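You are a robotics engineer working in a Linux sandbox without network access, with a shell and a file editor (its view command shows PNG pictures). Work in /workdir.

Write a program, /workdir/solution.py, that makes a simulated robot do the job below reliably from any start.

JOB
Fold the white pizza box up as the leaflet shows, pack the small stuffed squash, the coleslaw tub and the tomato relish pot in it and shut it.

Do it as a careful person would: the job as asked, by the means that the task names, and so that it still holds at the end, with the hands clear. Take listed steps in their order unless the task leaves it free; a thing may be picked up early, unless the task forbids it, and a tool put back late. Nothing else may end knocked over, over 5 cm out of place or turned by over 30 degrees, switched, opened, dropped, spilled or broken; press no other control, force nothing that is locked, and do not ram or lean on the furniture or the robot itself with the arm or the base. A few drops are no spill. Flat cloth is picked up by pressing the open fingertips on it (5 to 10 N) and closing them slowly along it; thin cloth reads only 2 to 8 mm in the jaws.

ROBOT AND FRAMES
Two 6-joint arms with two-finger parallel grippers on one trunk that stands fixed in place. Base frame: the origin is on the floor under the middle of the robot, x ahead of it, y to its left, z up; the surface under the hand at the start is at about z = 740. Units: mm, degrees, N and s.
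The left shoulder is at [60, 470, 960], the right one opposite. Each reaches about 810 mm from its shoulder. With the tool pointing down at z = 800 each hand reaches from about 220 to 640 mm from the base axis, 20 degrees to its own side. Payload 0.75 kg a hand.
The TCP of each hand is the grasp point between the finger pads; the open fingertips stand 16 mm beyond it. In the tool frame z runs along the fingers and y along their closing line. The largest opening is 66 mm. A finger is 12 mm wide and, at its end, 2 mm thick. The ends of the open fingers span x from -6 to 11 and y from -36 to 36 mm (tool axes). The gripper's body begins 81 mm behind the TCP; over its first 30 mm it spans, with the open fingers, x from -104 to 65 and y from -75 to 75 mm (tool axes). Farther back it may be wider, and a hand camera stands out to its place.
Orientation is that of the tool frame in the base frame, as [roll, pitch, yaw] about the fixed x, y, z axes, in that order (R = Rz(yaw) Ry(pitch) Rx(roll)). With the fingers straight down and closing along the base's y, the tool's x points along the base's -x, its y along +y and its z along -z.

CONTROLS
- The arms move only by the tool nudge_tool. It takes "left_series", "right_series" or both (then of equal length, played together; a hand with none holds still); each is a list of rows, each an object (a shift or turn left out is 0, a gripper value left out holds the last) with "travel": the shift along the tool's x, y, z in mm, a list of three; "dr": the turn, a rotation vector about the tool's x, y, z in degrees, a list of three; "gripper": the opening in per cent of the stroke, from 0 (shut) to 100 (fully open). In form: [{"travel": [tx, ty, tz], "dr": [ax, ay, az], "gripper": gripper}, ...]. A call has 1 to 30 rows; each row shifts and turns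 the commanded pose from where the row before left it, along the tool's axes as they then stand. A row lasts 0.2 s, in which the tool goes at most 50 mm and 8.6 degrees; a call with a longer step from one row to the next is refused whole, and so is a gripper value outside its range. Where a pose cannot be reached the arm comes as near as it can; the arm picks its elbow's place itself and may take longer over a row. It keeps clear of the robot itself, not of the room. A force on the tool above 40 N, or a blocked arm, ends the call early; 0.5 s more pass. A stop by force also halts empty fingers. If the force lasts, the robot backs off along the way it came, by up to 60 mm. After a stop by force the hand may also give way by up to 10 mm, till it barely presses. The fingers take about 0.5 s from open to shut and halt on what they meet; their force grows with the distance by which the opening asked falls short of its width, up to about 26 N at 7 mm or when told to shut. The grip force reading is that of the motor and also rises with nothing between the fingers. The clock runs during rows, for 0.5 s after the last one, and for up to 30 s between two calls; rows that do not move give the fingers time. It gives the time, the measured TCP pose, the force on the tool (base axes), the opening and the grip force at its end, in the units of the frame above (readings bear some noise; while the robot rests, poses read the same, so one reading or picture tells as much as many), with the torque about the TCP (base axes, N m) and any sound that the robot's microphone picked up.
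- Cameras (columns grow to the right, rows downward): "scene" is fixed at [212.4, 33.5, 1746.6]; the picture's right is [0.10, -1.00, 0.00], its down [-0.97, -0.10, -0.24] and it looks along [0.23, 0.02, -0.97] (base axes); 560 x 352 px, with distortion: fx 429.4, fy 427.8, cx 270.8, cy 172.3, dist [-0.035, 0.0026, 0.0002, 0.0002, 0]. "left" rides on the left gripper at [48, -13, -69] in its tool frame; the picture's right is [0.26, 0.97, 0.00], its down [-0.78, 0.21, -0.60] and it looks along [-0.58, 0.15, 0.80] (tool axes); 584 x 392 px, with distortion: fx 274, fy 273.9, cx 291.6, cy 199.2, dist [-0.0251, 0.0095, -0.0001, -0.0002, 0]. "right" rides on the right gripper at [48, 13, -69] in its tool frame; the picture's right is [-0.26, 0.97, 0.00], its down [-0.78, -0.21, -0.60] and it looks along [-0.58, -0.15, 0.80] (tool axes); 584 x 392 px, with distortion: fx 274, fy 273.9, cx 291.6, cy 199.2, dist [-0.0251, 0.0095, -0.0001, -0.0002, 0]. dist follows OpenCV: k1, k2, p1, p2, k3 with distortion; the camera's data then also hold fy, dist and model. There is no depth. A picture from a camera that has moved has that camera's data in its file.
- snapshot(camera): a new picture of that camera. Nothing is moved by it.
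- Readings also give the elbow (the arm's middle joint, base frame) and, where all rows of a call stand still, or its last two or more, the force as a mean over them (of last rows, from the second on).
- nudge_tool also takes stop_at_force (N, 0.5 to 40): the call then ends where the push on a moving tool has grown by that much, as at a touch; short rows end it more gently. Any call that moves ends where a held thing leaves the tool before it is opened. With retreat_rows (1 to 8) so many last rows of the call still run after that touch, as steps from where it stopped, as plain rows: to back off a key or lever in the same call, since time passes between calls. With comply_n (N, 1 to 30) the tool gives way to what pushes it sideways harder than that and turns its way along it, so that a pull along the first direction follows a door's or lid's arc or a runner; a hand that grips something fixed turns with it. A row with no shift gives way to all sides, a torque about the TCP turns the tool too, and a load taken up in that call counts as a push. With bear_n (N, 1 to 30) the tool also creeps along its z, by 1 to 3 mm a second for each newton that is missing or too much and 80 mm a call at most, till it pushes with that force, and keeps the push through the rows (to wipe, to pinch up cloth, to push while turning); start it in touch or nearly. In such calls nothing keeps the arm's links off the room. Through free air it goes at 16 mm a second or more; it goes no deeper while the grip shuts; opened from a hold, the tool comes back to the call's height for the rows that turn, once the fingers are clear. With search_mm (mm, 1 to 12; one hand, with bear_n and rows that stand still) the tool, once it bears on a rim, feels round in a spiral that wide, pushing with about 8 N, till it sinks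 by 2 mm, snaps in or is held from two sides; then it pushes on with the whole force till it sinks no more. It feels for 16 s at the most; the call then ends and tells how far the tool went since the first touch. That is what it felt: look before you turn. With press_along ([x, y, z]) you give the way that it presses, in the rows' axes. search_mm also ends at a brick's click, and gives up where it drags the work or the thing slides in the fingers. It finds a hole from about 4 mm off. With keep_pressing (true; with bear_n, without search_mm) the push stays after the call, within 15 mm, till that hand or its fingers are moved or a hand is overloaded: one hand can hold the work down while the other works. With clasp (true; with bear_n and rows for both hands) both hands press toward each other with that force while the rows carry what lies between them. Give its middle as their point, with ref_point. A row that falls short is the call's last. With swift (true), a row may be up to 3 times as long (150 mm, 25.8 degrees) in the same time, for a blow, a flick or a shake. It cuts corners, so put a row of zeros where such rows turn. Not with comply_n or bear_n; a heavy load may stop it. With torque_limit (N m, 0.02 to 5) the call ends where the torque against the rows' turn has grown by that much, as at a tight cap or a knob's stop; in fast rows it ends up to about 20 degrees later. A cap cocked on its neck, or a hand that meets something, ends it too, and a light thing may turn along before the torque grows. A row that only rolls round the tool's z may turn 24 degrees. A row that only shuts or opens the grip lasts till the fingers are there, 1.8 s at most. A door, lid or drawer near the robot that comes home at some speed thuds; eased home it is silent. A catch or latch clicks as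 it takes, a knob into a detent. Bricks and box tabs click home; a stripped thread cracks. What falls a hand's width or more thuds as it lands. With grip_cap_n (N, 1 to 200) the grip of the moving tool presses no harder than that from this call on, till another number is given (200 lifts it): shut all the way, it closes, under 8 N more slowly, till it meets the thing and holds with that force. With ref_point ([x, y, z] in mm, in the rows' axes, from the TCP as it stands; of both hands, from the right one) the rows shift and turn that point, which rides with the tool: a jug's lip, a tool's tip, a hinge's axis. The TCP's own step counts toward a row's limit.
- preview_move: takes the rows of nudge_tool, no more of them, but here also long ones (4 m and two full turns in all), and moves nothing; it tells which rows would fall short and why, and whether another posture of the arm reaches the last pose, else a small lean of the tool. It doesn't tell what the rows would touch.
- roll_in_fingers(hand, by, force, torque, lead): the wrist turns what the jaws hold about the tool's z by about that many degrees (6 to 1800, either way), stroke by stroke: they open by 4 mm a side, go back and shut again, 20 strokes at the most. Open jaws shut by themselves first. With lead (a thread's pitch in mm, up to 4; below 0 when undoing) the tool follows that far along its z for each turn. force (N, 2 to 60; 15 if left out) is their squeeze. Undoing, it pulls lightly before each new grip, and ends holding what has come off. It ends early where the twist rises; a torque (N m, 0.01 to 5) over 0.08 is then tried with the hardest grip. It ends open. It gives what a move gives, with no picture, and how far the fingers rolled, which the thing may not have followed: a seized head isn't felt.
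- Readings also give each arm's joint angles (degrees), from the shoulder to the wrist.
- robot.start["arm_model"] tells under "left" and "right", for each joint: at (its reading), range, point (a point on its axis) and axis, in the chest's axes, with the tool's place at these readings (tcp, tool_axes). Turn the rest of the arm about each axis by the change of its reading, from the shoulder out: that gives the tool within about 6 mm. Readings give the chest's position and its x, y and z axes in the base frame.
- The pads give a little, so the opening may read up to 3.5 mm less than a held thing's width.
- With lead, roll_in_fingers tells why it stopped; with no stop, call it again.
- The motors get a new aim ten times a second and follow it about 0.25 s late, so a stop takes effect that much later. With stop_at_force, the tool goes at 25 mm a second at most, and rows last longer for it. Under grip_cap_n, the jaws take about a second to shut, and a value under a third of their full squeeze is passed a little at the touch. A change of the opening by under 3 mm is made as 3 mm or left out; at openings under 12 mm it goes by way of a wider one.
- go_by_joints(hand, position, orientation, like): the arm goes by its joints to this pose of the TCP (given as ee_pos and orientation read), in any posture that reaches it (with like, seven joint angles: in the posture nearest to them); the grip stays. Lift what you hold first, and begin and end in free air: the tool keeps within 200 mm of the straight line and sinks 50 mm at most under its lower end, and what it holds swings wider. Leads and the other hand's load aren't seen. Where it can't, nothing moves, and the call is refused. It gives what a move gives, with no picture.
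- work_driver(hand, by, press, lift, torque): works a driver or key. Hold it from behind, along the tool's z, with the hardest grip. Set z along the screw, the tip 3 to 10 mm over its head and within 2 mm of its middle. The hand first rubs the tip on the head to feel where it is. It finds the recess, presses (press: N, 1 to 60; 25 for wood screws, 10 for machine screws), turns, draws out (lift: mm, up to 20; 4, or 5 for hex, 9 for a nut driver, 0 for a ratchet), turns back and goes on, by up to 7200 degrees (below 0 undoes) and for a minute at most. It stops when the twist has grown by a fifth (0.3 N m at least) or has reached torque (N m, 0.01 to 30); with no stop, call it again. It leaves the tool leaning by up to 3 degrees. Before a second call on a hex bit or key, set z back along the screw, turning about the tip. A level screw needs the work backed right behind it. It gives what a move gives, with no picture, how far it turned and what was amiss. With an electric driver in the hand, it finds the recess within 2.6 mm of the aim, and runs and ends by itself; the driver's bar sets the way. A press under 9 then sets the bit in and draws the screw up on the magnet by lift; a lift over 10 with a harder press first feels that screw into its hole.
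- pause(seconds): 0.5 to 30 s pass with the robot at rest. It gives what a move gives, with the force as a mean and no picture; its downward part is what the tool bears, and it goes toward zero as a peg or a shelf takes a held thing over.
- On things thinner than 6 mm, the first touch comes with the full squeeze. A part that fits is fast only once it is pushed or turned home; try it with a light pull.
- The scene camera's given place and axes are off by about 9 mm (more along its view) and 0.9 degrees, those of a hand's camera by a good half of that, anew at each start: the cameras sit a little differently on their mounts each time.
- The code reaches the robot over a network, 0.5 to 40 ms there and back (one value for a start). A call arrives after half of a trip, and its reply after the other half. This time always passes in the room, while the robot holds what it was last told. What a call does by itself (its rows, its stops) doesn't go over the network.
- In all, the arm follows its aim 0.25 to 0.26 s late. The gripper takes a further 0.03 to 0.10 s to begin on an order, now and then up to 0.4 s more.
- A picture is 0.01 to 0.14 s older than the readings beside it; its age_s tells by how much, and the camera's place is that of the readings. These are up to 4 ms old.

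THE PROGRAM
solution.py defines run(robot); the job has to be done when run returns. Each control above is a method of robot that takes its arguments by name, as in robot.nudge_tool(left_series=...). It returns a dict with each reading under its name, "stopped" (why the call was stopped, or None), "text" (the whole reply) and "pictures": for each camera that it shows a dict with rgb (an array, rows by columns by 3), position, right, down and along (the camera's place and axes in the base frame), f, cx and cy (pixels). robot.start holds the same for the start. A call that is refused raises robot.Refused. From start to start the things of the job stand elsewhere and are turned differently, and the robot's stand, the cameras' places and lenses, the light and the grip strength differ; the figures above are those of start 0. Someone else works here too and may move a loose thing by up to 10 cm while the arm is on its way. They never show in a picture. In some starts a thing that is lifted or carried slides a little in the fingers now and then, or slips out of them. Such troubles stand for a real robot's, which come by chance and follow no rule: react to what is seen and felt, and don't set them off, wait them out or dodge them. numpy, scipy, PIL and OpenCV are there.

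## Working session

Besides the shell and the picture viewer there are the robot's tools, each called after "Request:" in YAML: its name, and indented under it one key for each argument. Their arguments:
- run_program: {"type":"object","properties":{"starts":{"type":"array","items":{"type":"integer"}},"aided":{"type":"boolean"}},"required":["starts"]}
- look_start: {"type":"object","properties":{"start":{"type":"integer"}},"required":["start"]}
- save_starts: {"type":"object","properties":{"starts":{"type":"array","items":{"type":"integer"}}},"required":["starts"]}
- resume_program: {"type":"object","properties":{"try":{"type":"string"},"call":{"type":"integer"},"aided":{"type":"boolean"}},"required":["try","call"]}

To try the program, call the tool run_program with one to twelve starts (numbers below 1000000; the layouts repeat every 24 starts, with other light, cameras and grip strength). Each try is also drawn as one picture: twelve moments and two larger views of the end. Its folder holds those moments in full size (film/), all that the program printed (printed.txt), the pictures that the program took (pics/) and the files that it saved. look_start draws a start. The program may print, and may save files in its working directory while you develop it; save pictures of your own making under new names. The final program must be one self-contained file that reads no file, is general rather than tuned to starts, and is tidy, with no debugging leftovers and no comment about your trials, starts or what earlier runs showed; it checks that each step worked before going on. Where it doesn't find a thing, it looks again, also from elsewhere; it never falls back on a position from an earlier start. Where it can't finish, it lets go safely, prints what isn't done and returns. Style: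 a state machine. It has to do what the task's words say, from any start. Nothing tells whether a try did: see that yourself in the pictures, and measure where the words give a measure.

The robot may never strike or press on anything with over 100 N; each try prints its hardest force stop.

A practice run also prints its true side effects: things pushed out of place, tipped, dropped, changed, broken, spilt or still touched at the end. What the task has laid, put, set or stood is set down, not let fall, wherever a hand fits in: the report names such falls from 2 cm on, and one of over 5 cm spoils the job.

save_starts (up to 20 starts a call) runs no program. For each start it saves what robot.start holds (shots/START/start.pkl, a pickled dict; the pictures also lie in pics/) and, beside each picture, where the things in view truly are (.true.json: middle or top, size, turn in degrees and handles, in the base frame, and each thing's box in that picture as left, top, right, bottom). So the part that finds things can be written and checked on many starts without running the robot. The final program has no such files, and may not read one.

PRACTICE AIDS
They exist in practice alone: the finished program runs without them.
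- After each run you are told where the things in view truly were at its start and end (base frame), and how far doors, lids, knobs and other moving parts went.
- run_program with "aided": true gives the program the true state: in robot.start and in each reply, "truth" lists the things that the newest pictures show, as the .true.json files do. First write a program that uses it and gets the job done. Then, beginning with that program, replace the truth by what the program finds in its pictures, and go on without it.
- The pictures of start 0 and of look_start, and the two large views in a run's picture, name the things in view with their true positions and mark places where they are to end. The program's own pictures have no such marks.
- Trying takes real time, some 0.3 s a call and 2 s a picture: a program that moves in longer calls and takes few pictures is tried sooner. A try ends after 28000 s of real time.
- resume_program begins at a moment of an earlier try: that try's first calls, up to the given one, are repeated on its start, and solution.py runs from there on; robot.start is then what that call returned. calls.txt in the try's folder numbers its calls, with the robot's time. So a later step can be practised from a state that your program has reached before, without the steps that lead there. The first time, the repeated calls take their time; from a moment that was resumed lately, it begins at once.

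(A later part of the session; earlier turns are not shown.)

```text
truly, at the start (base frame, mm): white pizza box middle [396.0, -74.0, 741.0], turned 169.0 degrees; small stuffed squash middle [539.0, 224.0, 768.0], turned -95.0 degrees; white pizza box inside top [396.0, -76.0, 743.0], turned 169.0 degrees; coleslaw tub middle [420.0, 234.0, 769.0], turned -95.0 degrees; tomato relish pot middle [343.0, 241.0, 765.0], turned -95.0 degrees; white pizza box right side middle [273.0, -50.0, 741.0], turned to 0.0 degrees (shut 90.0, open 0.0); cherry cheese board middle [465.0, 230.0, 745.0], turned -95.0 degrees; white pizza box right back ear middle [251.0, -159.0, 741.0], turned to 0.0 degrees (shut 90.0, open 0.0); white pizza box right front ear middle [294.0, 60.0, 741.0], turned to -0.0 degrees (shut 90.0, open 0.0); white pizza box back wall middle [375.0, -184.0, 741.0], turned to -0.0 degrees (shut 90.0, open 0.0); white pizza box front wall middle [418.0, 35.0, 741.0], turned to -0.0 degrees (shut 90.0, open 0.0); white pizza box wall top middle [423.0, 62.0, 741.0], turned to -0.0 degrees (shut 90.0, open 0.0); white pizza box inner wall middle [429.0, 89.0, 741.0], turned to -0.0 degrees (shut 90.0, open 0.0); white pizza box right lid wing middle [240.0, -268.0, 741.0], turned to 0.0 degrees (shut 90.0, open 0.0); white pizza box left side middle [520.0, -99.0, 741.0], turned to 0.0 degrees (shut 90.0, open 0.0); white pizza box lid middle [355.0, -288.0, 741.0], turned to -0.0 degrees (shut 90.0, open 0.0)
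truly, at the end (base frame, mm): white pizza box middle [388.0, -128.0, 741.0], turned 130.0 degrees; small stuffed squash middle [360.0, -100.0, 761.0], turned 130.0 degrees; white pizza box inside top [387.0, -129.0, 743.0], turned 130.0 degrees; coleslaw tub middle [442.0, -145.0, 762.0], turned 115.0 degrees; tomato relish pot middle [388.0, -186.0, 758.0], turned 148.0 degrees; white pizza box left back ear middle [372.0, -237.0, 766.0], turned to 92.1 degrees (shut 90.0, open 0.0); checked napkin middle [603.0, -704.0, 760.0], its own corners [[695.0, -662.0, 741.0], [656.0, -754.0, 741.0], [617.0, -821.0, 756.0], [504.0, -583.0, 741.0]], 30% lying open; cherry cheese board middle [465.0, 230.0, 745.0], turned -95.0 degrees; white pizza box back wall middle [321.0, -184.0, 766.0], turned to 88.9 degrees (shut 90.0, open 0.0); white pizza box left side middle [453.0, -205.0, 766.0], turned to 90.9 degrees (shut 90.0, open 0.0)
truly, parts that move: white pizza box right side turns from 90 (shut) to 0 (open) degrees: 0 at the start, 0 to 147.5 on the way, 90.3 at the end; white pizza box right back ear turns from 90 (shut) to 0 (open) degrees: 0 at the start, -27.7 to 172 on the way, 92.8 at the end; white pizza box right front ear turns from 90 (shut) to 0 (open) degrees: -0 at the start, -27.3 to 127.4 on the way, 89.6 at the end; white pizza box back wall turns from 90 (shut) to 0 (open) degrees: -0 at the start, -1 to 90.5 on the way, 88.9 at the end; white pizza box front wall turns from 90 (shut) to 0 (open) degrees: -0 at the start, -0.2 to 90.5 on the way, 89.4 at the end; white pizza box wall top turns from 90 (shut) to 0 (open) degrees: -0 at the start, -0 to 135.5 on the way, 85.8 at the end; white pizza box inner wall turns from 90 (shut) to 0 (open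) degrees: -0 at the start, -1.9 to 109.8 on the way, 93.3 at the end; white pizza box right lid wing turns from 90 (shut) to 0 (open) degrees: 0 at the start, 0 to 99.7 on the way, 87.9 at the end

start 124: the program ran to its end; ended at 1096 s after 655 calls; force stops 0; side effects: none; picture: runs/112_start124/film.png
truly, at the start (base frame, mm): white pizza box middle [427.0, -85.0, 741.0], turned 163.0 degrees; small stuffed squash middle [495.0, 248.0, 768.0], turned -71.0 degrees; white pizza box inside top [426.0, -87.0, 743.0], turned 163.0 degrees; coleslaw tub middle [381.0, 209.0, 769.0], turned -71.0 degrees; tomato relish pot middle [308.0, 185.0, 765.0], turned -71.0 degrees; white pizza box right side middle [307.0, -47.0, 741.0], turned to 0.0 degrees (shut 90.0, open 0.0); white pizza box right back ear middle [274.0, -153.0, 741.0], turned to 0.0 degrees (shut 90.0, open 0.0); cherry cheese board middle [424.0, 224.0, 745.0], turned -71.0 degrees; white pizza box back wall middle [394.0, -191.0, 741.0], turned to -0.0 degrees (shut 90.0, open 0.0); white pizza box right front ear middle [340.0, 60.0, 741.0], turned to -0.0 degrees (shut 90.0, open 0.0); white pizza box front wall middle [460.0, 21.0, 741.0], turned to -0.0 degrees (shut 90.0, open 0.0); white pizza box wall top middle [469.0, 48.0, 741.0], turned to -0.0 degrees (shut 90.0, open 0.0); white pizza box right lid wing middle [250.0, -261.0, 741.0], turned to 0.0 degrees (shut 90.0, open 0.0); white pizza box lid middle [362.0, -292.0, 741.0], turned to 0.0 degrees (shut 90.0, open 0.0); white pizza box inner wall middle [477.0, 74.0, 741.0], turned to -0.0 degrees (shut 90.0, open 0.0); white pizza box left side middle [547.0, -123.0, 741.0], turned to 0.0 degrees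 (shut 90.0, open 0.0)
truly, at the end (base frame, mm): white pizza box middle [379.0, -138.0, 741.0], turned 120.0 degrees; small stuffed squash middle [352.0, -105.0, 761.0], turned 120.0 degrees; white pizza box inside top [378.0, -139.0, 743.0], turned 120.0 degrees; coleslaw tub middle [426.0, -165.0, 762.0], turned 118.0 degrees; tomato relish pot middle [366.0, -190.0, 758.0], turned 110.0 degrees; checked napkin middle [553.0, -705.0, 760.0], its own corners [[645.0, -662.0, 741.0], [606.0, -754.0, 741.0], [567.0, -821.0, 756.0], [454.0, -583.0, 741.0]], 30% lying open; white pizza box left back ear middle [346.0, -242.0, 765.0], turned to 96.7 degrees (shut 90.0, open 0.0); white pizza box left side middle [429.0, -226.0, 766.0], turned to 91.1 degrees (shut 90.0, open 0.0); cherry cheese board middle [424.0, 224.0, 745.0], turned -71.0 degrees; white pizza box back wall middle [304.0, -181.0, 766.0], turned to 89.5 degrees (shut 90.0, open 0.0)
truly, parts that move: white pizza box right side turns from 90 (shut) to 0 (open) degrees: 0 at the start, 0 to 143.2 on the way, 90 at the end; white pizza box right back ear turns from 90 (shut) to 0 (open) degrees: 0 at the start, -15.2 to 169.7 on the way, 97 at the end; white pizza box back wall turns from 90 (shut) to 0 (open) degrees: -0 at the start, -0.5 to 90.7 on the way, 89.5 at the end; white pizza box right front ear turns from 90 (shut) to 0 (open) degrees: -0 at the start, -15 to 126.5 on the way, 89.6 at the end; white pizza box front wall turns from 90 (shut) to 0 (open) degrees: -0 at the start, -0.2 to 90.6 on the way, 89.5 at the end; white pizza box wall top turns from 90 (shut) to 0 (open) degrees: -0 at the start, -0.1 to 140.8 on the way, 83.2 at the end; white pizza box right lid wing turns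 from 90 (shut) to 0 (open) degrees: 0 at the start, 0 to 95 on the way, 87.9 at the end; white pizza box lid turns from 90 (shut) to 0 (open) degrees: 0 at the start, -0.4 to 91.3 on the way, 91.3 at the end

start 125: the program ran to its end; ended at 1023 s after 624 calls; force stops 2, the hardest at 40 N; side effects: none; picture: runs/112_start125/film.png
truly, at the start (base frame, mm): white pizza box middle [357.0, -168.0, 741.0], turned -178.0 degrees; small stuffed squash middle [456.0, 114.0, 768.0], turned -104.0 degrees; white pizza box inside top [357.0, -170.0, 743.0], turned -178.0 degrees; coleslaw tub middle [340.0, 142.0, 769.0], turned -104.0 degrees; tomato relish pot middle [265.0, 160.0, 765.0], turned -104.0 degrees; white pizza box back wall middle [361.0, -280.0, 741.0], turned to -0.0 degrees (shut 90.0, open 0.0); cherry cheese board middle [384.0, 131.0, 745.0], turned -104.0 degrees; white pizza box left side middle [483.0, -164.0, 741.0], turned to 0.0 degrees (shut 90.0, open 0.0); white pizza box front wall middle [353.0, -57.0, 741.0], turned to -0.0 degrees (shut 90.0, open 0.0); white pizza box right side middle [231.0, -173.0, 741.0], turned to 0.0 degrees (shut 90.0, open 0.0); white pizza box left back ear middle [487.0, -274.0, 741.0], turned to 0.0 degrees (shut 90.0, open 0.0); white pizza box wall top middle [352.0, -29.0, 741.0], turned to -0.0 degrees (shut 90.0, open 0.0); white pizza box right back ear middle [235.0, -284.0, 741.0], turned to 0.0 degrees (shut 90.0, open 0.0); white pizza box left front ear middle [479.0, -51.0, 741.0], turned to -0.0 degrees (shut 90.0, open 0.0); white pizza box inner wall middle [351.0, -2.0, 741.0], turned to -0.0 degrees (shut 90.0, open 0.0); white pizza box right front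 ear middle [227.0, -61.0, 741.0], turned to -0.0 degrees (shut 90.0, open 0.0)
truly, at the end (base frame, mm): white pizza box middle [374.0, -145.0, 741.0], turned 112.0 degrees; small stuffed squash middle [348.0, -107.0, 761.0], turned 112.0 degrees; white pizza box inside top [373.0, -146.0, 743.0], turned 112.0 degrees; coleslaw tub middle [417.0, -175.0, 762.0], turned 102.0 degrees; tomato relish pot middle [352.0, -202.0, 758.0], turned 47.0 degrees; white pizza box left back ear middle [327.0, -244.0, 765.0], turned to 95.6 degrees (shut 90.0, open 0.0); white pizza box left lid wing middle [409.0, -237.0, 771.0], turned to 88.1 degrees (shut 90.0, open 0.0); white pizza box left side middle [412.0, -239.0, 766.0], turned to 91.2 degrees (shut 90.0, open 0.0); checked napkin middle [503.0, -805.0, 760.0], its own corners [[595.0, -762.0, 741.0], [556.0, -854.0, 741.0], [517.0, -921.0, 756.0], [404.0, -683.0, 741.0]], 30% lying open; white pizza box back wall middle [294.0, -178.0, 766.0], turned to 89.4 degrees (shut 90.0, open 0.0)
truly, parts that move: white pizza box back wall turns from 90 (shut) to 0 (open) degrees: -0 at the start, -1.6 to 90.6 on the way, 89.4 at the end; white pizza box left side turns from 90 (shut) to 0 (open) degrees: 0 at the start, 0 to 147.4 on the way, 91.2 at the end; white pizza box front wall turns from 90 (shut) to 0 (open) degrees: -0 at the start, -0.2 to 90.5 on the way, 89.4 at the end; white pizza box right side turns from 90 (shut) to 0 (open) degrees: 0 at the start, 0 to 145.8 on the way, 91 at the end; white pizza box left back ear turns from 90 (shut) to 0 (open) degrees: 0 at the start, -10.1 to 167.7 on the way, 95.6 at the end; white pizza box wall top turns from 90 (shut) to 0 (open) degrees: -0 at the start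, -0.1 to 136.7 on the way, 90.6 at the end; white pizza box right back ear turns from 90 (shut) to 0 (open) degrees: 0 at the start, -22.4 to 164.2 on the way, 94.1 at the end; white pizza box left front ear turns from 90 (shut) to 0 (open) degrees: -0 at the start, -26.6 to 121.4 on the way, 89.6 at the end

start 126: the program ran to its end; ended at 1036 s after 626 calls; force stops 0; side effects: none; picture: runs/112_start126/film.png
truly, at the start (base frame, mm): white pizza box middle [410.0, -210.0, 741.0], turned -177.0 degrees; small stuffed squash middle [480.0, 126.0, 768.0], turned -86.0 degrees; white pizza box inside top [410.0, -212.0, 743.0], turned -177.0 degrees; coleslaw tub middle [361.0, 117.0, 769.0], turned -86.0 degrees; tomato relish pot middle [284.0, 111.0, 765.0], turned -86.0 degrees; cherry cheese board middle [406.0, 120.0, 745.0], turned -86.0 degrees; white pizza box right front ear middle [278.0, -105.0, 741.0], turned to -0.0 degrees (shut 90.0, open 0.0); white pizza box front wall middle [404.0, -99.0, 741.0], turned to -0.0 degrees (shut 90.0, open 0.0); white pizza box right side middle [284.0, -217.0, 741.0], turned to 0.0 degrees (shut 90.0, open 0.0); white pizza box wall top middle [402.0, -71.0, 741.0], turned to -0.0 degrees (shut 90.0, open 0.0); white pizza box inner wall middle [400.0, -44.0, 741.0], turned to -0.0 degrees (shut 90.0, open 0.0); white pizza box right back ear middle [290.0, -327.0, 741.0], turned to 0.0 degrees (shut 90.0, open 0.0); white pizza box back wall middle [416.0, -321.0, 741.0], turned to -0.0 degrees (shut 90.0, open 0.0); white pizza box left front ear middle [529.0, -91.0, 741.0], turned to -0.0 degrees (shut 90.0, open 0.0); white pizza box left side middle [536.0, -203.0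, 741.0], turned to 0.0 degrees (shut 90.0, open 0.0); white pizza box left back ear middle [542.0, -313.0, 741.0], turned to 0.0 degrees (shut 90.0, open 0.0)
truly, at the end (base frame, mm): white pizza box middle [391.0, -121.0, 741.0], turned 125.0 degrees; small stuffed squash middle [357.0, -92.0, 761.0], turned 124.0 degrees; white pizza box inside top [389.0, -122.0, 743.0], turned 125.0 degrees; coleslaw tub middle [439.0, -138.0, 762.0], turned 135.0 degrees; tomato relish pot middle [384.0, -178.0, 758.0], turned 80.0 degrees; white pizza box left back ear middle [368.0, -228.0, 765.0], turned to 95.7 degrees (shut 90.0, open 0.0); checked napkin middle [553.0, -805.0, 760.0], its own corners [[645.0, -762.0, 741.0], [606.0, -854.0, 741.0], [567.0, -921.0, 756.0], [454.0, -683.0, 741.0]], 30% lying open; white pizza box left lid wing middle [445.0, -203.0, 770.0], turned to 88.1 degrees (shut 90.0, open 0.0); white pizza box left side middle [449.0, -204.0, 766.0], turned to 91.1 degrees (shut 90.0, open 0.0); white pizza box back wall middle [320.0, -172.0, 766.0], turned to 88.9 degrees (shut 90.0, open 0.0)
truly, parts that move: white pizza box right front ear turns from 90 (shut) to 0 (open) degrees: -0 at the start, -26.1 to 126.4 on the way, 89.6 at the end; white pizza box front wall turns from 90 (shut) to 0 (open) degrees: -0 at the start, -0.2 to 90.5 on the way, 89.4 at the end; white pizza box right side turns from 90 (shut) to 0 (open) degrees: 0 at the start, 0 to 147.2 on the way, 90.4 at the end; white pizza box wall top turns from 90 (shut) to 0 (open) degrees: -0 at the start, -0.1 to 139.6 on the way, 93.4 at the end; white pizza box inner wall turns from 90 (shut) to 0 (open) degrees: -0 at the start, -2.4 to 107.7 on the way, 85.7 at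 the end; white pizza box right back ear turns from 90 (shut) to 0 (open) degrees: 0 at the start, -26.5 to 169.4 on the way, 96.7 at the end; white pizza box back wall turns from 90 (shut) to 0 (open) degrees: -0 at the start, -0.6 to 90.7 on the way, 88.9 at the end; white pizza box left front ear turns from 90 (shut) to 0 (open) degrees: -0 at the start, -28 to 120.5 on the way, 89.6 at the end

start 127: the program ran to its end; ended at 1129 s after 694 calls; force stops 0; side effects: none; picture: runs/112_start127/film.png
truly, at the start (base frame, mm): white pizza box middle [320.0, -24.0, 741.0], turned 179.0 degrees; small stuffed squash middle [415.0, 276.0, 768.0], turned 88.0 degrees; white pizza box inside top [319.0, -26.0, 743.0], turned 179.0 degrees; coleslaw tub middle [535.0, 273.0, 769.0], turned 88.0 degrees; tomato relish pot middle [612.0, 271.0, 765.0], turned 88.0 degrees; cherry cheese board middle [490.0, 274.0, 745.0], turned 88.0 degrees; white pizza box right side middle [193.0, -22.0, 741.0], turned to -0.0 degrees (shut 90.0, open 0.0); white pizza box front wall middle [322.0, 87.0, 741.0], turned to -0.0 degrees (shut 90.0, open 0.0); white pizza box back wall middle [318.0, -135.0, 741.0], turned to -0.0 degrees (shut 90.0, open 0.0); white pizza box wall top middle [322.0, 115.0, 741.0], turned to -0.0 degrees (shut 90.0, open 0.0); white pizza box right front ear middle [196.0, 91.0, 741.0], turned to -0.0 degrees (shut 90.0, open 0.0); white pizza box right back ear middle [192.0, -132.0, 741.0], turned to 0.0 degrees (shut 90.0, open 0.0); white pizza box inner wall middle [323.0, 143.0, 741.0], turned to -0.0 degrees (shut 90.0, open 0.0); white pizza box left side middle [446.0, -26.0, 741.0], turned to 0.0 degrees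 (shut 90.0, open 0.0); white pizza box left front ear middle [448.0, 86.0, 741.0], turned to -0.0 degrees (shut 90.0, open 0.0); white pizza box left back ear middle [443.0, -137.0, 741.0], turned to 0.0 degrees (shut 90.0, open 0.0)
truly, at the end (base frame, mm): white pizza box middle [438.0, -81.0, 742.0], turned 177.0 degrees; small stuffed squash middle [415.0, 276.0, 768.0], turned 88.0 degrees; white pizza box inside top [438.0, -82.0, 743.0], turned 177.0 degrees; coleslaw tub middle [535.0, 273.0, 769.0], turned 88.0 degrees; tomato relish pot middle [612.0, 271.0, 765.0], turned 88.0 degrees; white pizza box wall top middle [442.0, 3.0, 791.0], turned to 81.6 degrees (shut 90.0, open 0.0); white pizza box front wall middle [443.0, 6.0, 766.0], turned to 89.5 degrees (shut 90.0, open 0.0); white pizza box inner wall middle [442.0, -1.0, 767.0], turned to 97.5 degrees (shut 90.0, open 0.0); white pizza box right side middle [336.0, -75.0, 766.0], turned to 88.9 degrees (shut 90.0, open 0.0); white pizza box lid flap middle [421.0, -375.0, 761.0], turned to 100.4 degrees (shut 90.0, open 0.0); white pizza box right lid wing middle [316.0, -295.0, 756.0], turned to 48.2 degrees (shut 90.0, open 0.0); white pizza box right back ear middle [359.0, -158.0, 766.0], turned to 93.0 degrees (shut 90.0, open 0.0); white pizza box lid middle [426.0, -298.0, 741.0], turned to 0.0 degrees (shut 90.0, open 0.0); white pizza box left side middle [539.0, -86.0, 766.0], turned to 89.8 degrees (shut 90.0, open 0.0); checked napkin middle [553.0, -705.0, 760.0], its own corners [[645.0, -662.0, 741.0], [606.0, -754.0, 741.0], [567.0, -821.0, 756.0], [454.0, -583.0, 741.0]], 30% lying open; white pizza box left back ear middle [507.0, -165.0, 766.0], turned to 96.5 degrees (shut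 90.0, open 0.0)
truly, parts that move: white pizza box right side turns from 90 (shut) to 0 (open) degrees: -0 at the start, -0 to 144.9 on the way, 88.9 at the end; white pizza box front wall turns from 90 (shut) to 0 (open) degrees: -0 at the start, -0.2 to 90.5 on the way, 89.5 at the end; white pizza box back wall turns from 90 (shut) to 0 (open) degrees: -0 at the start, -0.4 to 0.3 on the way, -0 at the end; white pizza box wall top turns from 90 (shut) to 0 (open) degrees: -0 at the start, -0 to 149.6 on the way, 81.6 at the end; white pizza box right front ear turns from 90 (shut) to 0 (open) degrees: -0 at the start, -19.6 to 126.8 on the way, 89.6 at the end; white pizza box right back ear turns from 90 (shut) to 0 (open) degrees: 0 at the start, -19.9 to 163.1 on the way, 93 at the end; white pizza box inner wall turns from 90 (shut) to 0 (open) degrees: -0 at the start, -2.3 to 108.6 on the way, 97.5 at the end; white pizza box left side turns from 90 (shut) to 0 (open) degrees: 0 at the start, 0 to 146.8 on the way, 89.8 at the end

start 128: the program ran to its end; ended at 1111 s after 690 calls; force stops 0; side effects: none; picture: runs/112_start128/film.png
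truly, at the start (base frame, mm): white pizza box middle [327.0, -151.0, 741.0], turned -150.0 degrees; small stuffed squash middle [446.0, 137.0, 768.0], turned -95.0 degrees; white pizza box inside top [328.0, -153.0, 743.0], turned -150.0 degrees; coleslaw tub middle [326.0, 146.0, 769.0], turned -95.0 degrees; tomato relish pot middle [249.0, 152.0, 765.0], turned -95.0 degrees; cherry cheese board middle [371.0, 143.0, 745.0], turned -95.0 degrees; white pizza box left front ear middle [379.0, 9.0, 741.0], turned to -0.0 degrees (shut 90.0, open 0.0); white pizza box front wall middle [271.0, -55.0, 741.0], turned to -0.0 degrees (shut 90.0, open 0.0); white pizza box wall top middle [257.0, -31.0, 741.0], turned to -0.0 degrees (shut 90.0, open 0.0); white pizza box inner wall middle [243.0, -7.0, 741.0], turned to -0.0 degrees (shut 90.0, open 0.0); white pizza box right side middle [218.0, -215.0, 741.0], turned to 0.0 degrees (shut 90.0, open 0.0); white pizza box left side middle [436.0, -88.0, 741.0], turned to 0.0 degrees (shut 90.0, open 0.0); white pizza box back wall middle [383.0, -248.0, 741.0], turned to -0.0 degrees (shut 90.0, open 0.0); white pizza box right back ear middle [274.0, -310.0, 741.0], turned to 0.0 degrees (shut 90.0, open 0.0); white pizza box left back ear middle [492.0, -184.0, 741.0], turned to 0.0 degrees (shut 90.0, open 0.0); white pizza box lid middle [436.0, -339.0, 741.0], turned to 0.0 degrees (shut 90.0, open 0.0)
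truly, at the end (base frame, mm): white pizza box middle [371.0, -156.0, 741.0], turned 116.0 degrees; small stuffed squash middle [342.0, -119.0, 761.0], turned 118.0 degrees; white pizza box inside top [369.0, -157.0, 743.0], turned 116.0 degrees; coleslaw tub middle [353.0, -213.0, 762.0], turned 45.0 degrees; white pizza box left back ear middle [330.0, -258.0, 765.0], turned to 93.1 degrees (shut 90.0, open 0.0); checked napkin middle [503.0, -805.0, 760.0], its own corners [[595.0, -762.0, 741.0], [556.0, -854.0, 741.0], [517.0, -921.0, 756.0], [404.0, -683.0, 741.0]], 30% lying open; white pizza box left side middle [416.0, -247.0, 766.0], turned to 91.2 degrees (shut 90.0, open 0.0); white pizza box back wall middle [293.0, -195.0, 766.0], turned to 90.6 degrees (shut 90.0, open 0.0)
truly, parts that move: white pizza box left front ear turns from 90 (shut) to 0 (open) degrees: -0 at the start, -28.2 to 119.6 on the way, 89.6 at the end; white pizza box front wall turns from 90 (shut) to 0 (open) degrees: -0 at the start, -0.2 to 90.5 on the way, 89.4 at the end; white pizza box wall top turns from 90 (shut) to 0 (open) degrees: -0 at the start, -0 to 141.3 on the way, 88.6 at the end; white pizza box inner wall turns from 90 (shut) to 0 (open) degrees: -0 at the start, -2.5 to 109.2 on the way, 90.6 at the end; white pizza box right side turns from 90 (shut) to 0 (open) degrees: 0 at the start, 0 to 144.6 on the way, 91.2 at the end; white pizza box left side turns from 90 (shut) to 0 (open) degrees: 0 at the start, 0 to 148.3 on the way, 91.2 at the end; white pizza box back wall turns from 90 (shut) to 0 (open) degrees: -0 at the start, -0.7 to 91.3 on the way, 90.6 at the end; white pizza box right back ear turns from 90 (shut) to 0 (open) degrees: 0 at the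 start, -19.2 to 166.6 on the way, 93 at the end

start 129: the program ran to its end; ended at 1189 s after 708 calls; force stops 0; side effects: none; picture: runs/112_start129/film.png
truly, at the start (base frame, mm): white pizza box middle [440.0, -197.0, 741.0], turned 166.0 degrees; small stuffed squash middle [475.0, 66.0, 768.0], turned -94.0 degrees; white pizza box inside top [439.0, -198.0, 743.0], turned 166.0 degrees; coleslaw tub middle [355.0, 74.0, 769.0], turned -94.0 degrees; tomato relish pot middle [279.0, 79.0, 765.0], turned -94.0 degrees; cherry cheese board middle [400.0, 71.0, 745.0], turned -94.0 degrees; white pizza box right back ear middle [291.0, -273.0, 741.0], turned to 0.0 degrees (shut 90.0, open 0.0); white pizza box right side middle [317.0, -166.0, 741.0], turned to 0.0 degrees (shut 90.0, open 0.0); white pizza box back wall middle [413.0, -305.0, 741.0], turned to -0.0 degrees (shut 90.0, open 0.0); white pizza box right front ear middle [345.0, -57.0, 741.0], turned to -0.0 degrees (shut 90.0, open 0.0); white pizza box inner wall middle [480.0, -35.0, 741.0], turned to -0.0 degrees (shut 90.0, open 0.0); white pizza box right lid wing middle [273.0, -382.0, 741.0], turned to 0.0 degrees (shut 90.0, open 0.0); white pizza box wall top middle [474.0, -62.0, 741.0], turned to -0.0 degrees (shut 90.0, open 0.0); white pizza box lid middle [387.0, -407.0, 741.0], turned to 0.0 degrees (shut 90.0, open 0.0); white pizza box front wall middle [467.0, -89.0, 741.0], turned to -0.0 degrees (shut 90.0, open 0.0); white pizza box left back ear middle [535.0, -335.0, 741.0], turned to 0.0 degrees (shut 90.0, open 0.0)
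truly, at the end (base frame, mm): white pizza box middle [372.0, -165.0, 741.0], turned 118.0 degrees; small stuffed squash middle [341.0, -126.0, 761.0], turned 118.0 degrees; white pizza box inside top [371.0, -166.0, 743.0], turned 118.0 degrees; coleslaw tub middle [413.0, -190.0, 762.0], turned 63.0 degrees; tomato relish pot middle [350.0, -220.0, 758.0], turned 105.0 degrees; white pizza box left back ear middle [334.0, -269.0, 765.0], turned to 91.1 degrees (shut 90.0, open 0.0); white pizza box left lid wing middle [417.0, -252.0, 771.0], turned to 88.1 degrees (shut 90.0, open 0.0); white pizza box left side middle [420.0, -254.0, 766.0], turned to 91.1 degrees (shut 90.0, open 0.0); white pizza box back wall middle [296.0, -206.0, 766.0], turned to 89.8 degrees (shut 90.0, open 0.0); pizza box leaflet middle [688.0, -350.0, 873.0], turned -94.0 degrees; white pizza box lid middle [368.0, -167.0, 790.0], turned to 90.7 degrees (shut 90.0, open 0.0)
truly, parts that move: white pizza box right back ear turns from 90 (shut) to 0 (open) degrees: 0 at the start, -23.6 to 172 on the way, 91.1 at the end; white pizza box right side turns from 90 (shut) to 0 (open) degrees: 0 at the start, 0 to 146.2 on the way, 90.7 at the end; white pizza box back wall turns from 90 (shut) to 0 (open) degrees: -0 at the start, -1.6 to 90.5 on the way, 89.8 at the end; white pizza box right front ear turns from 90 (shut) to 0 (open) degrees: -0 at the start, -23.2 to 125.1 on the way, 89.6 at the end; white pizza box inner wall turns from 90 (shut) to 0 (open) degrees: -0 at the start, -3.1 to 103.4 on the way, 86.9 at the end; white pizza box right lid wing turns from 90 (shut) to 0 (open) degrees: 0 at the start, 0 to 94 on the way, 88 at the end; white pizza box wall top turns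 from 90 (shut) to 0 (open) degrees: -0 at the start, -0 to 143.8 on the way, 92.2 at the end; white pizza box lid turns from 90 (shut) to 0 (open) degrees: 0 at the start, -0.6 to 90.7 on the way, 90.7 at the end

start 130: the program ran to its end; ended at 1095 s after 686 calls; force stops 0; side effects: none; picture: runs/112_start130/film.png
truly, at the start (base frame, mm): white pizza box middle [411.0, -145.0, 741.0], turned 175.0 degrees; small stuffed squash middle [485.0, 149.0, 768.0], turned -89.0 degrees; white pizza box inside top [411.0, -147.0, 743.0], turned 175.0 degrees; coleslaw tub middle [365.0, 147.0, 769.0], turned -89.0 degrees; tomato relish pot middle [288.0, 146.0, 765.0], turned -89.0 degrees; cherry cheese board middle [410.0, 148.0, 745.0], turned -89.0 degrees; white pizza box inner wall middle [427.0, 20.0, 741.0], turned to -0.0 degrees (shut 90.0, open 0.0); white pizza box right front ear middle [296.0, -21.0, 741.0], turned to -0.0 degrees (shut 90.0, open 0.0); white pizza box wall top middle [424.0, -7.0, 741.0], turned to -0.0 degrees (shut 90.0, open 0.0); white pizza box front wall middle [422.0, -35.0, 741.0], turned to -0.0 degrees (shut 90.0, open 0.0); white pizza box right side middle [286.0, -133.0, 741.0], turned to 0.0 degrees (shut 90.0, open 0.0); white pizza box right back ear middle [275.0, -244.0, 741.0], turned to 0.0 degrees (shut 90.0, open 0.0); white pizza box back wall middle [401.0, -256.0, 741.0], turned to -0.0 degrees (shut 90.0, open 0.0); white pizza box left front ear middle [547.0, -45.0, 741.0], turned to -0.0 degrees (shut 90.0, open 0.0); white pizza box left side middle [537.0, -157.0, 741.0], turned to 0.0 degrees (shut 90.0, open 0.0); white pizza box left back ear middle [526.0, -268.0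, 741.0], turned to 0.0 degrees (shut 90.0, open 0.0)
truly, at the end (base frame, mm): white pizza box middle [367.0, -144.0, 741.0], turned 117.0 degrees; small stuffed squash middle [337.0, -112.0, 761.0], turned 116.0 degrees; white pizza box inside top [365.0, -145.0, 743.0], turned 117.0 degrees; coleslaw tub middle [411.0, -167.0, 762.0], turned 139.0 degrees; tomato relish pot middle [348.0, -202.0, 758.0], turned 110.0 degrees; white pizza box left back ear middle [330.0, -246.0, 765.0], turned to 98.2 degrees (shut 90.0, open 0.0); white pizza box left lid wing middle [409.0, -232.0, 771.0], turned to 88.1 degrees (shut 90.0, open 0.0); white pizza box left side middle [413.0, -234.0, 766.0], turned to 91.1 degrees (shut 90.0, open 0.0); checked napkin middle [553.0, -804.0, 760.0], its own corners [[645.0, -762.0, 741.0], [606.0, -854.0, 741.0], [567.0, -921.0, 756.0], [454.0, -683.0, 741.0]], 30% lying open; white pizza box back wall middle [289.0, -184.0, 766.0], turned to 89.2 degrees (shut 90.0, open 0.0)
truly, parts that move: white pizza box inner wall turns from 90 (shut) to 0 (open) degrees: -0 at the start, -2.4 to 103.3 on the way, 96 at the end; white pizza box right front ear turns from 90 (shut) to 0 (open) degrees: -0 at the start, -11.4 to 123 on the way, 89.6 at the end; white pizza box wall top turns from 90 (shut) to 0 (open) degrees: -0 at the start, -0.1 to 143.3 on the way, 83.1 at the end; white pizza box front wall turns from 90 (shut) to 0 (open) degrees: -0 at the start, -0.2 to 90.5 on the way, 89.5 at the end; white pizza box right side turns from 90 (shut) to 0 (open) degrees: 0 at the start, 0 to 140 on the way, 91.1 at the end; white pizza box right back ear turns from 90 (shut) to 0 (open) degrees: 0 at the start, -11.3 to 170.2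 on the way, 97.3 at the end; white pizza box back wall turns from 90 (shut) to 0 (open) degrees: -0 at the start, -0.3 to 90.8 on the way, 89.2 at the end; white pizza box left front ear turns from 90 (shut) to 0 (open) degrees: -0 at the start, -27.8 to 121.3 on the way, 89.6 at the end

start 131: the program ran to its end; ended at 1042 s after 659 calls; force stops 0; side effects: none; picture: runs/112_start131/film.png
truly, at the start (base frame, mm): white pizza box middle [427.0, -154.0, 741.0], turned 176.0 degrees; small stuffed squash middle [672.0, 142.0, 768.0], turned -87.0 degrees; white pizza box inside top [426.0, -156.0, 743.0], turned 176.0 degrees; coleslaw tub middle [552.0, 136.0, 769.0], turned -87.0 degrees; tomato relish pot middle [475.0, 132.0, 765.0], turned -87.0 degrees; white pizza box right side middle [301.0, -145.0, 741.0], turned to 0.0 degrees (shut 90.0, open 0.0); white pizza box right back ear middle [293.0, -255.0, 741.0], turned to 0.0 degrees (shut 90.0, open 0.0); white pizza box right front ear middle [309.0, -33.0, 741.0], turned to -0.0 degrees (shut 90.0, open 0.0); white pizza box inner wall middle [439.0, 12.0, 741.0], turned to -0.0 degrees (shut 90.0, open 0.0); white pizza box back wall middle [418.0, -265.0, 741.0], turned to -0.0 degrees (shut 90.0, open 0.0); white pizza box wall top middle [437.0, -15.0, 741.0], turned to -0.0 degrees (shut 90.0, open 0.0); white pizza box front wall middle [435.0, -43.0, 741.0], turned to -0.0 degrees (shut 90.0, open 0.0); white pizza box right lid wing middle [294.0, -365.0, 741.0], turned to 0.0 degrees (shut 90.0, open 0.0); white pizza box lid middle [410.0, -371.0, 741.0], turned to 0.0 degrees (shut 90.0, open 0.0); white pizza box left side middle [552.0, -164.0,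 741.0], turned to 0.0 degrees (shut 90.0, open 0.0); cherry cheese board middle [597.0, 138.0, 745.0], turned -87.0 degrees
truly, at the end (base frame, mm): white pizza box middle [390.0, -108.0, 741.0], turned 127.0 degrees; small stuffed squash middle [352.0, -82.0, 761.0], turned 128.0 degrees; white pizza box inside top [388.0, -109.0, 743.0], turned 127.0 degrees; coleslaw tub middle [434.0, -126.0, 762.0], turned -174.0 degrees; tomato relish pot middle [381.0, -168.0, 758.0], turned 164.0 degrees; white pizza box left back ear middle [368.0, -216.0, 765.0], turned to 93.3 degrees (shut 90.0, open 0.0); white pizza box left side middle [450.0, -189.0, 766.0], turned to 91.1 degrees (shut 90.0, open 0.0); checked napkin middle [603.0, -805.0, 760.0], its own corners [[695.0, -762.0, 741.0], [656.0, -854.0, 741.0], [617.0, -921.0, 756.0], [504.0, -683.0, 741.0]], 30% lying open
truly, parts that move: white pizza box right side turns from 90 (shut) to 0 (open) degrees: 0 at the start, 0 to 145.4 on the way, 90.3 at the end; white pizza box right back ear turns from 90 (shut) to 0 (open) degrees: 0 at the start, -21.3 to 172 on the way, 94.3 at the end; white pizza box right front ear turns from 90 (shut) to 0 (open) degrees: -0 at the start, -21 to 127.8 on the way, 89.6 at the end; white pizza box inner wall turns from 90 (shut) to 0 (open) degrees: -0 at the start, -2.6 to 104 on the way, 96.5 at the end; white pizza box back wall turns from 90 (shut) to 0 (open) degrees: -0 at the start, -0.4 to 90.6 on the way, 89.1 at the end; white pizza box wall top turns from 90 (shut) to 0 (open) degrees: -0 at the start, -0.1 to 146.7 on the way, 82.6 at the end; white pizza box front wall turns from 90 (shut) to 0 (open) degrees: -0 at the start, -0.2 to 90.5 on the way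, 89.5 at the end; white pizza box right lid wing turns from 90 (shut) to 0 (open) degrees: 0 at the start, 0 to 93.7 on the way, 87.9 at the end
```

```bash
cd /workdir && python3 sum.py 112 2>&1 | cut -c1-260 | head -70; cat runs/112_start127/printed.txt | head -30
```

```text
120  SURVEY|0  SIDES|18 >D387,-153,-5 fs 16|42 fs 27|59 fs 70|75 fs 87|90 >S412,-168,-18 ns 15|114 ns 35|129 ns 72|144 ns 79|159  EARS|159 Orb|169 Orb|180 Orb|190 Orb|201  ROLL|201 >S367,-130,21 wt 15|226 wt 15 25|242 wt 25 43|256 wt 43 80 80|275  FRONT|275 fw
  END call 670 t 1102 cpu 57 ns=89 fs=90 nfe=90 ffe=90 nbe=94 fbe=96 fw=89 wt=85 iw=94 bw=90 l=90 nw=88 fwg=88 fl=100
121  SURVEY|0  SIDES|18 >D407,-233,11 >D406,-230,8 fs S40 15|48 fs 31|64 fs 71|79 fs 88|95 >S459,-249,-33 ns 14|119 ns 33|133 ns 69|148 ns 85|162  EARS|162 Orb|171 Orb|180 Orb|189 Orb|199  ROLL|199 >S401,-250,-2 wt 15|222 wt 15 26|236 wt 26 43|251 wt 43 81 81|
  END call 711 t 1113 cpu 60 ns=91 fs=91 nfe=90 ffe=90 nbe=98 fbe=96 fw=89 wt=93 iw=86 bw=91 l=92 nw=88 fwg=88 fl=100
122  SURVEY|0  SIDES|18 fs 17|34 fs 37|48 fs 74|63 fs 88|78 >S437,-195,-25 ns 16|101 ns 37|116 ns 72|130 ns 87|145  EARS|145 Orb|154 Orb|163 Orb|173 Orb|184  ROLL|184 >S360,-174,6 wt 16 16|209 wt 26|223 wt 26 40|237 wt 40 76 76|256  FRONT|256 fw 16|272 fw 30|2
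  END call 630 t 1020 cpu 49 ns=90 fs=91 nfe=90 ffe=90 nbe=96 fbe=96 fw=90 wt=82 iw=97 bw=88 l=94 nw=88 fwg=88 fl=100
123  SURVEY|0  SIDES|18 fs 17|33 fs 36|47 fs 73|63 fs 87|79 >S419,-209,-21 ns 17|103 ns 36|117 ns 74|131 ns 88|147  EARS|147 Orb|156 Orb|165 Orb|175 Orb|186  ROLL|186 >S441,-204,40 wt 17 17|213 wt 27|227 wt 27 75 75|244  FRONT|244 fw 16|261 fw nfe=72[est 84] 2
  END call 619 t 1004 cpu 54 ns=90 fs=91 nfe=90 ffe=90 nbe=93 fbe=92 fw=89 wt=86 iw=93 bw=89 l=94 nw=88 fwg=88 fl=102
124  SURVEY|0  SIDES|18 fs 16|34 fs 37|48 fs Sh 70|63 fs 87|78 ns 16|94 ns 36|109 ns 73|124 ns 85|139  EARS|139 Orb|148 Orb|157 Orb|168 >S325,-178,3 Orb|185  ROLL|185 wt 14 14|202 wt 26|216 wt 26 42|231 wt 42 ? 78 78|252  FRONT|252 fw 16|267 fw 28|281  FRONT|2
  END call 655 t 1096 cpu 58 ns=90 fs=91 nfe=90 ffe=90 nbe=97 fbe=97 fw=90 wt=83 iw=96 bw=90 l=91 nw=88 fwg=88 fl=100
125  SURVEY|0  SIDES|18 fs 17|34 fs 32|48 fs 72|63 fs 87|78 >S423,-168,-19 ns 17|102 ns 35|116 ns 74|130 ns 86|145  EARS|145 Orb S40|153 Orb S40|161 Orb|170 >S343,-189,12 Orb|190 Orb|199  ROLL|199 wt 15|214 wt 15 28|228 wt 28 42|242 wt 42 77 77|261  FRONT|261 
  END call 624 t 1023 cpu 53 ns=91 fs=91 nfe=90 ffe=90 nbe=94 fbe=96 fw=89 wt=91 iw=89 bw=89 l=91 nw=88 fwg=88 fl=100
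126  SURVEY|0  SIDES|18 fs 18|33 fs 39|48 fs 73|63 fs 88|79 >S416,-202,-19 ns 17|102 ns 36|118 ns 73|133 ns 87|147  EARS|147 Orb|156 Orb|165 Orb|176 Orb|185  ROLL|185 >S392,-202,14 wt 16|209 wt 16 26|224 wt 26 40|238 wt 40 76 76|256  FRONT|256 fw 15|271 fw 25|
  END call 626 t 1036 cpu 56 ns=90 fs=91 nfe=90 ffe=90 nbe=97 fbe=96 fw=89 wt=93 iw=86 bw=89 l=92 nw=88 fwg=88 fl=100
127  SURVEY|0  SIDES|18 fs 16|33 >D356,-166,-1 fs 29|56 fs 71|71 fs 87|87 >S420,-205,-14 ns 16|111 ns 34|127 ns 72|141 ns 86|155  EARS|155 Orb|164 Orb|174 >S353,-198,-3 Orb|191 Orb|200  ROLL|200 wt 16|217 wt 16 27|231 wt 27 43|245 wt 43 81 81|263  FRONT|263 fw
  END call 694 t 1129 cpu 96 ns=89 fs=90 nfe=90 ffe=90 nbe=93 fbe=96 fw=90 wt=82 iw=98 nw=48 fwg=50 fl=100
128  SURVEY|0  SIDES|18 >D361,-169,30 fs 15|41 fs 41|57 fs 76|73 >S349,-221,-2 fs 88|96 >S409,-343,-22 ns 13|120 ns 32|135 ns 68|151 ns 86|165  EARS|165 Orb|176 Orb|185 >S403,-143,-1 Orb|204 Orb|214  ROLL|214 >S372,-206,9 wt 15 15|239 wt 24|255 wt 24 Sh 41|275
  END call 690 t 1111 cpu 59 ns=91 fs=91 nfe=90 ffe=90 nbe=93 fbe=93 fw=89 wt=89 iw=91 bw=91 l=92 nw=88 fwg=88 fl=100
129  SURVEY|0  SIDES|18 ns 15|34 ns 34|49 ns 70|63 ns 86|77 >S368,-198,-4 fs 16|100 fs 35|115 fs 73|131 fs 87|146  EARS|146 Orb|155 Orb|164 >S436,-214,-25 Orb|182 Orb|191  ROLL|191 >S399,-252,-4 wt 15 15|217 wt 27|232 wt 27 43|246 wt 43 81 81|264  FRONT|264 fw
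  END call 708 t 1189 cpu 62 ns=91 fs=91 nfe=90 ffe=90 nbe=91 fbe=91 fw=89 wt=92 iw=87 bw=90 l=91 nw=88 fwg=88 fl=100
130  SURVEY|0  SIDES|18 ns 15|35 ns 35|50 ns 69|66 ns 83|80 >S362,-161,4 fs 16|105 fs 36|119 fs 71|135 fs 88|151  EARS|151 Orb|161 Orb|171 >S427,-134,-15 Orb|192 Orb|203  ROLL|203 >S379,-217,6 wt 16|228 wt 16 25|242 wt 25 41|256 wt 41 77 77|273  FRONT|273 fw 1
  END call 686 t 1094 cpu 54 ns=91 fs=91 nfe=90 ffe=90 nbe=97 fbe=98 fw=90 wt=83 iw=96 bw=89 l=91 nw=88 fwg=88 fl=100
131  SURVEY|0  SIDES|18 fs 17|35 fs 37|50 fs 74|64 fs ERR(-2.7,9.4,-0.1) 88|79 ns 16|94 ns 30|110 ns 69|125 ns 86|140  EARS|140 Orb|151 Orb|160 Orb|171 >S364,-203,5 Orb|191  ROLL|191 wt 16|209 wt 16 24|224 wt 24 42|238 wt 42 78 78|257  FRONT|257 fw 15|273 fw ?
  END call 659 t 1042 cpu 53 ns=90 fs=91 nfe=90 ffe=90 nbe=94 fbe=93 fw=90 wt=83 iw=96 bw=89 l=93 nw=88 fwg=88 fl=100
```

View /workdir/runs/112_start127/film.png

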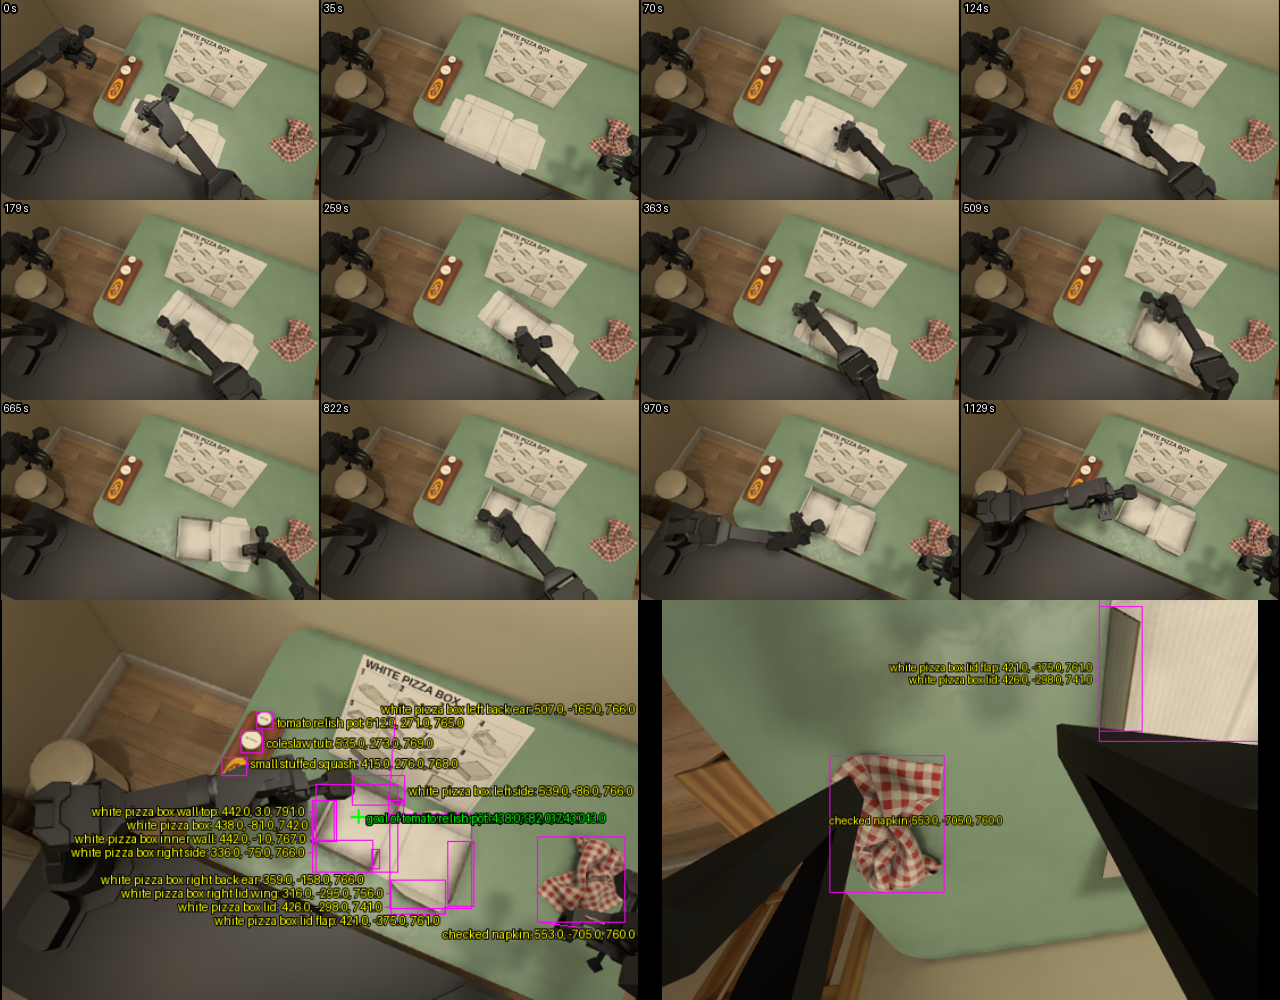

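```bash
cd /workdir && cat runs/112_start127/printed.txt | head; grep -n "PRINT\|CAL\| STEP Rai" runs/112_start127/out.txt | cut -c1-220 | head -40; grep -n "def camera_mount" -A48 src/d_see.py; ls runs/112_start127/pics | tail -8
```

```text
10:  CAL right ['106 0.83 0.9', '76 0.95 1.1', '66 0.98 2.2', '63 0.97 1.9', '110 0.94 0.9', '80 0.92 1.1'] [44.6 13.6 -63.4]
566: STEP RaiseLid {'wing': -1, 'finger': 1} margin 52 at [442.0 -83.5] -3 cpu 1.0
574:PRINT raise lid: the left camera does not show the box well enough
577: STEP RaiseLid {'wing': -1, 'finger': 1} margin 52 at [442.0 -83.5] -3 cpu 0.0
584:PRINT raise lid: the left camera does not show the box well enough
587: STEP RaiseLid {'wing': -1, 'finger': 1} margin 39 at [442.0 -83.5] -3 cpu 0.0
594:PRINT raise lid: the left camera does not show the box well enough
597: STEP RaiseLid {'wing': -1, 'finger': 1} margin 52 at [442.0 -83.5] -3 cpu 0.0
604:PRINT raise lid: the left camera does not show the box well enough
607: STEP RaiseLid {'wing': -1, 'finger': 1} margin 52 at [442.0 -83.5] -3 cpu 0.0
614:PRINT raise lid: the left camera does not show the box well enough
617: STEP RaiseLid {'wing': -1, 'finger': 1} margin 39 at [442.0 -83.5] -3 cpu 0.0
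624:PRINT raise lid: the left camera does not show the box well enough
627: STEP RaiseLid {'wing': -1, 'finger': 1} margin 52 at [442.0 -83.5] -3 cpu 0.0
634:PRINT raise lid: the left camera does not show the box well enough
637: STEP RaiseLid {'wing': -1, 'finger': 1} margin 52 at [442.0 -83.5] -3 cpu 0.0
644:PRINT raise lid: the left camera does not show the box well enough
647: STEP RaiseLid {'wing': -1, 'finger': 1} margin 39 at [442.0 -83.5] -3 cpu 0.0
654:PRINT raise lid: the left camera does not show the box well enough
657: STEP RaiseLid {'wing': -1, 'finger': 1} margin 52 at [442.0 -83.5] -3 cpu 0.0
664:PRINT raise lid: the left camera does not show the box well enough
667: STEP RaiseLid {'wing': -1, 'finger': 1} margin 52 at [442.0 -83.5] -3 cpu 0.0
674:PRINT raise lid: the left camera does not show the box well enough
677: STEP RaiseLid {'wing': -1, 'finger': 1} margin 39 at [442.0 -83.5] -3 cpu 0.0
684:PRINT raise lid: the left camera does not show the box well enough
687: STEP RaiseLid {'wing': -1, 'finger': 1} margin 52 at [442.0 -83.5] -3 cpu 0.0
694:PRINT raise lid: the left camera does not show the box well enough
697: STEP RaiseLid {'wing': -1, 'finger': 1} margin 52 at [442.0 -83.5] -3 cpu 0.0
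704:PRINT raise lid: the left camera does not show the box well enough
706:PRINT Not done: the job got no further than 'raise lid'.
236:def camera_mount(side, picture):
237-    """Where a hand's camera sits in the tool frame, from the outlines of the open fingers against the card."""
238-    eye, axes = nominal_mount(side)
239-    view, marks = View(picture, eye, axes, NOWHERE), []
240-    for s in (-1, 1):
241-        inner, outer, end = vec(-1.8, s * 33, 14.6), vec(8, s * 35.1, 14.6), vec(8, s * 33, 14.6)
242-        for corner, run, out in ((inner, vec(-.365, s * .101, -1), -X), (outer, vec(.201, s * .434, -1), X)):
243-            marks += [(corner + t * run, run, out) for t in np.linspace(3, 35, 9)]
244-        marks += [(inner + t * (end - inner), X, Z) for t in np.linspace(.2, .7, 5)]
245-    points, runs, outs = np.swapaxes(marks, 0, 1)
246-    bright = cv2.GaussianBlur(view.rgb[..., 1].astype("f4"), (0, 0), .7)
247-
248-    def project(error):
249-        view.eye, view.axes = eye + error[:3], axes @ turn(error[3:])
250-        return view.pixels(points)
251-
252-    error = np.zeros(6)
253-    for window, scale in ((45, 10), (30, 5), (15, 3), (8, 1.5), (4, .5), (3, .3)):
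254-        pixels = project(error)
255-        normals = unit((view.pixels(points + .1 * runs) - pixels)[:, ::-1] * [1, -1])
256-        normals *= np.sign(((view.pixels(points + .1 * outs) - pixels) * normals).sum(1))[:, None]
257-        steps = np.arange(-window - 2, window + 2.1, .25)
258-        profile = view.sample(bright, pixels[:, None] + steps[:, None] * normals[:, None])
259-        rise = (profile[:, 12:-4] - profile[:, 4:-12]) * (profile[:, :-16] < .55 * profile[:, 16:])
260-        found, clear = pixels + steps[8:-8][rise.argmax(1)][:, None] * normals, rise.max(1) > 15
261-        error = least_squares(lambda e: np.concatenate([((project(e) - found) * normals).sum(1) * clear, e[:3] * .1, e[3:] * 2]),
262-                              error, loss="cauchy", f_scale=scale).x
263-    agreed = np.mean(clear & (norm(project(error) - found) < 1.2))
264-    return agreed, (view.eye, view.axes)
743_left.json
743_left.png
745_left.json
745_left.png
747_left.json
747_left.png
749_left.json
749_left.png
```

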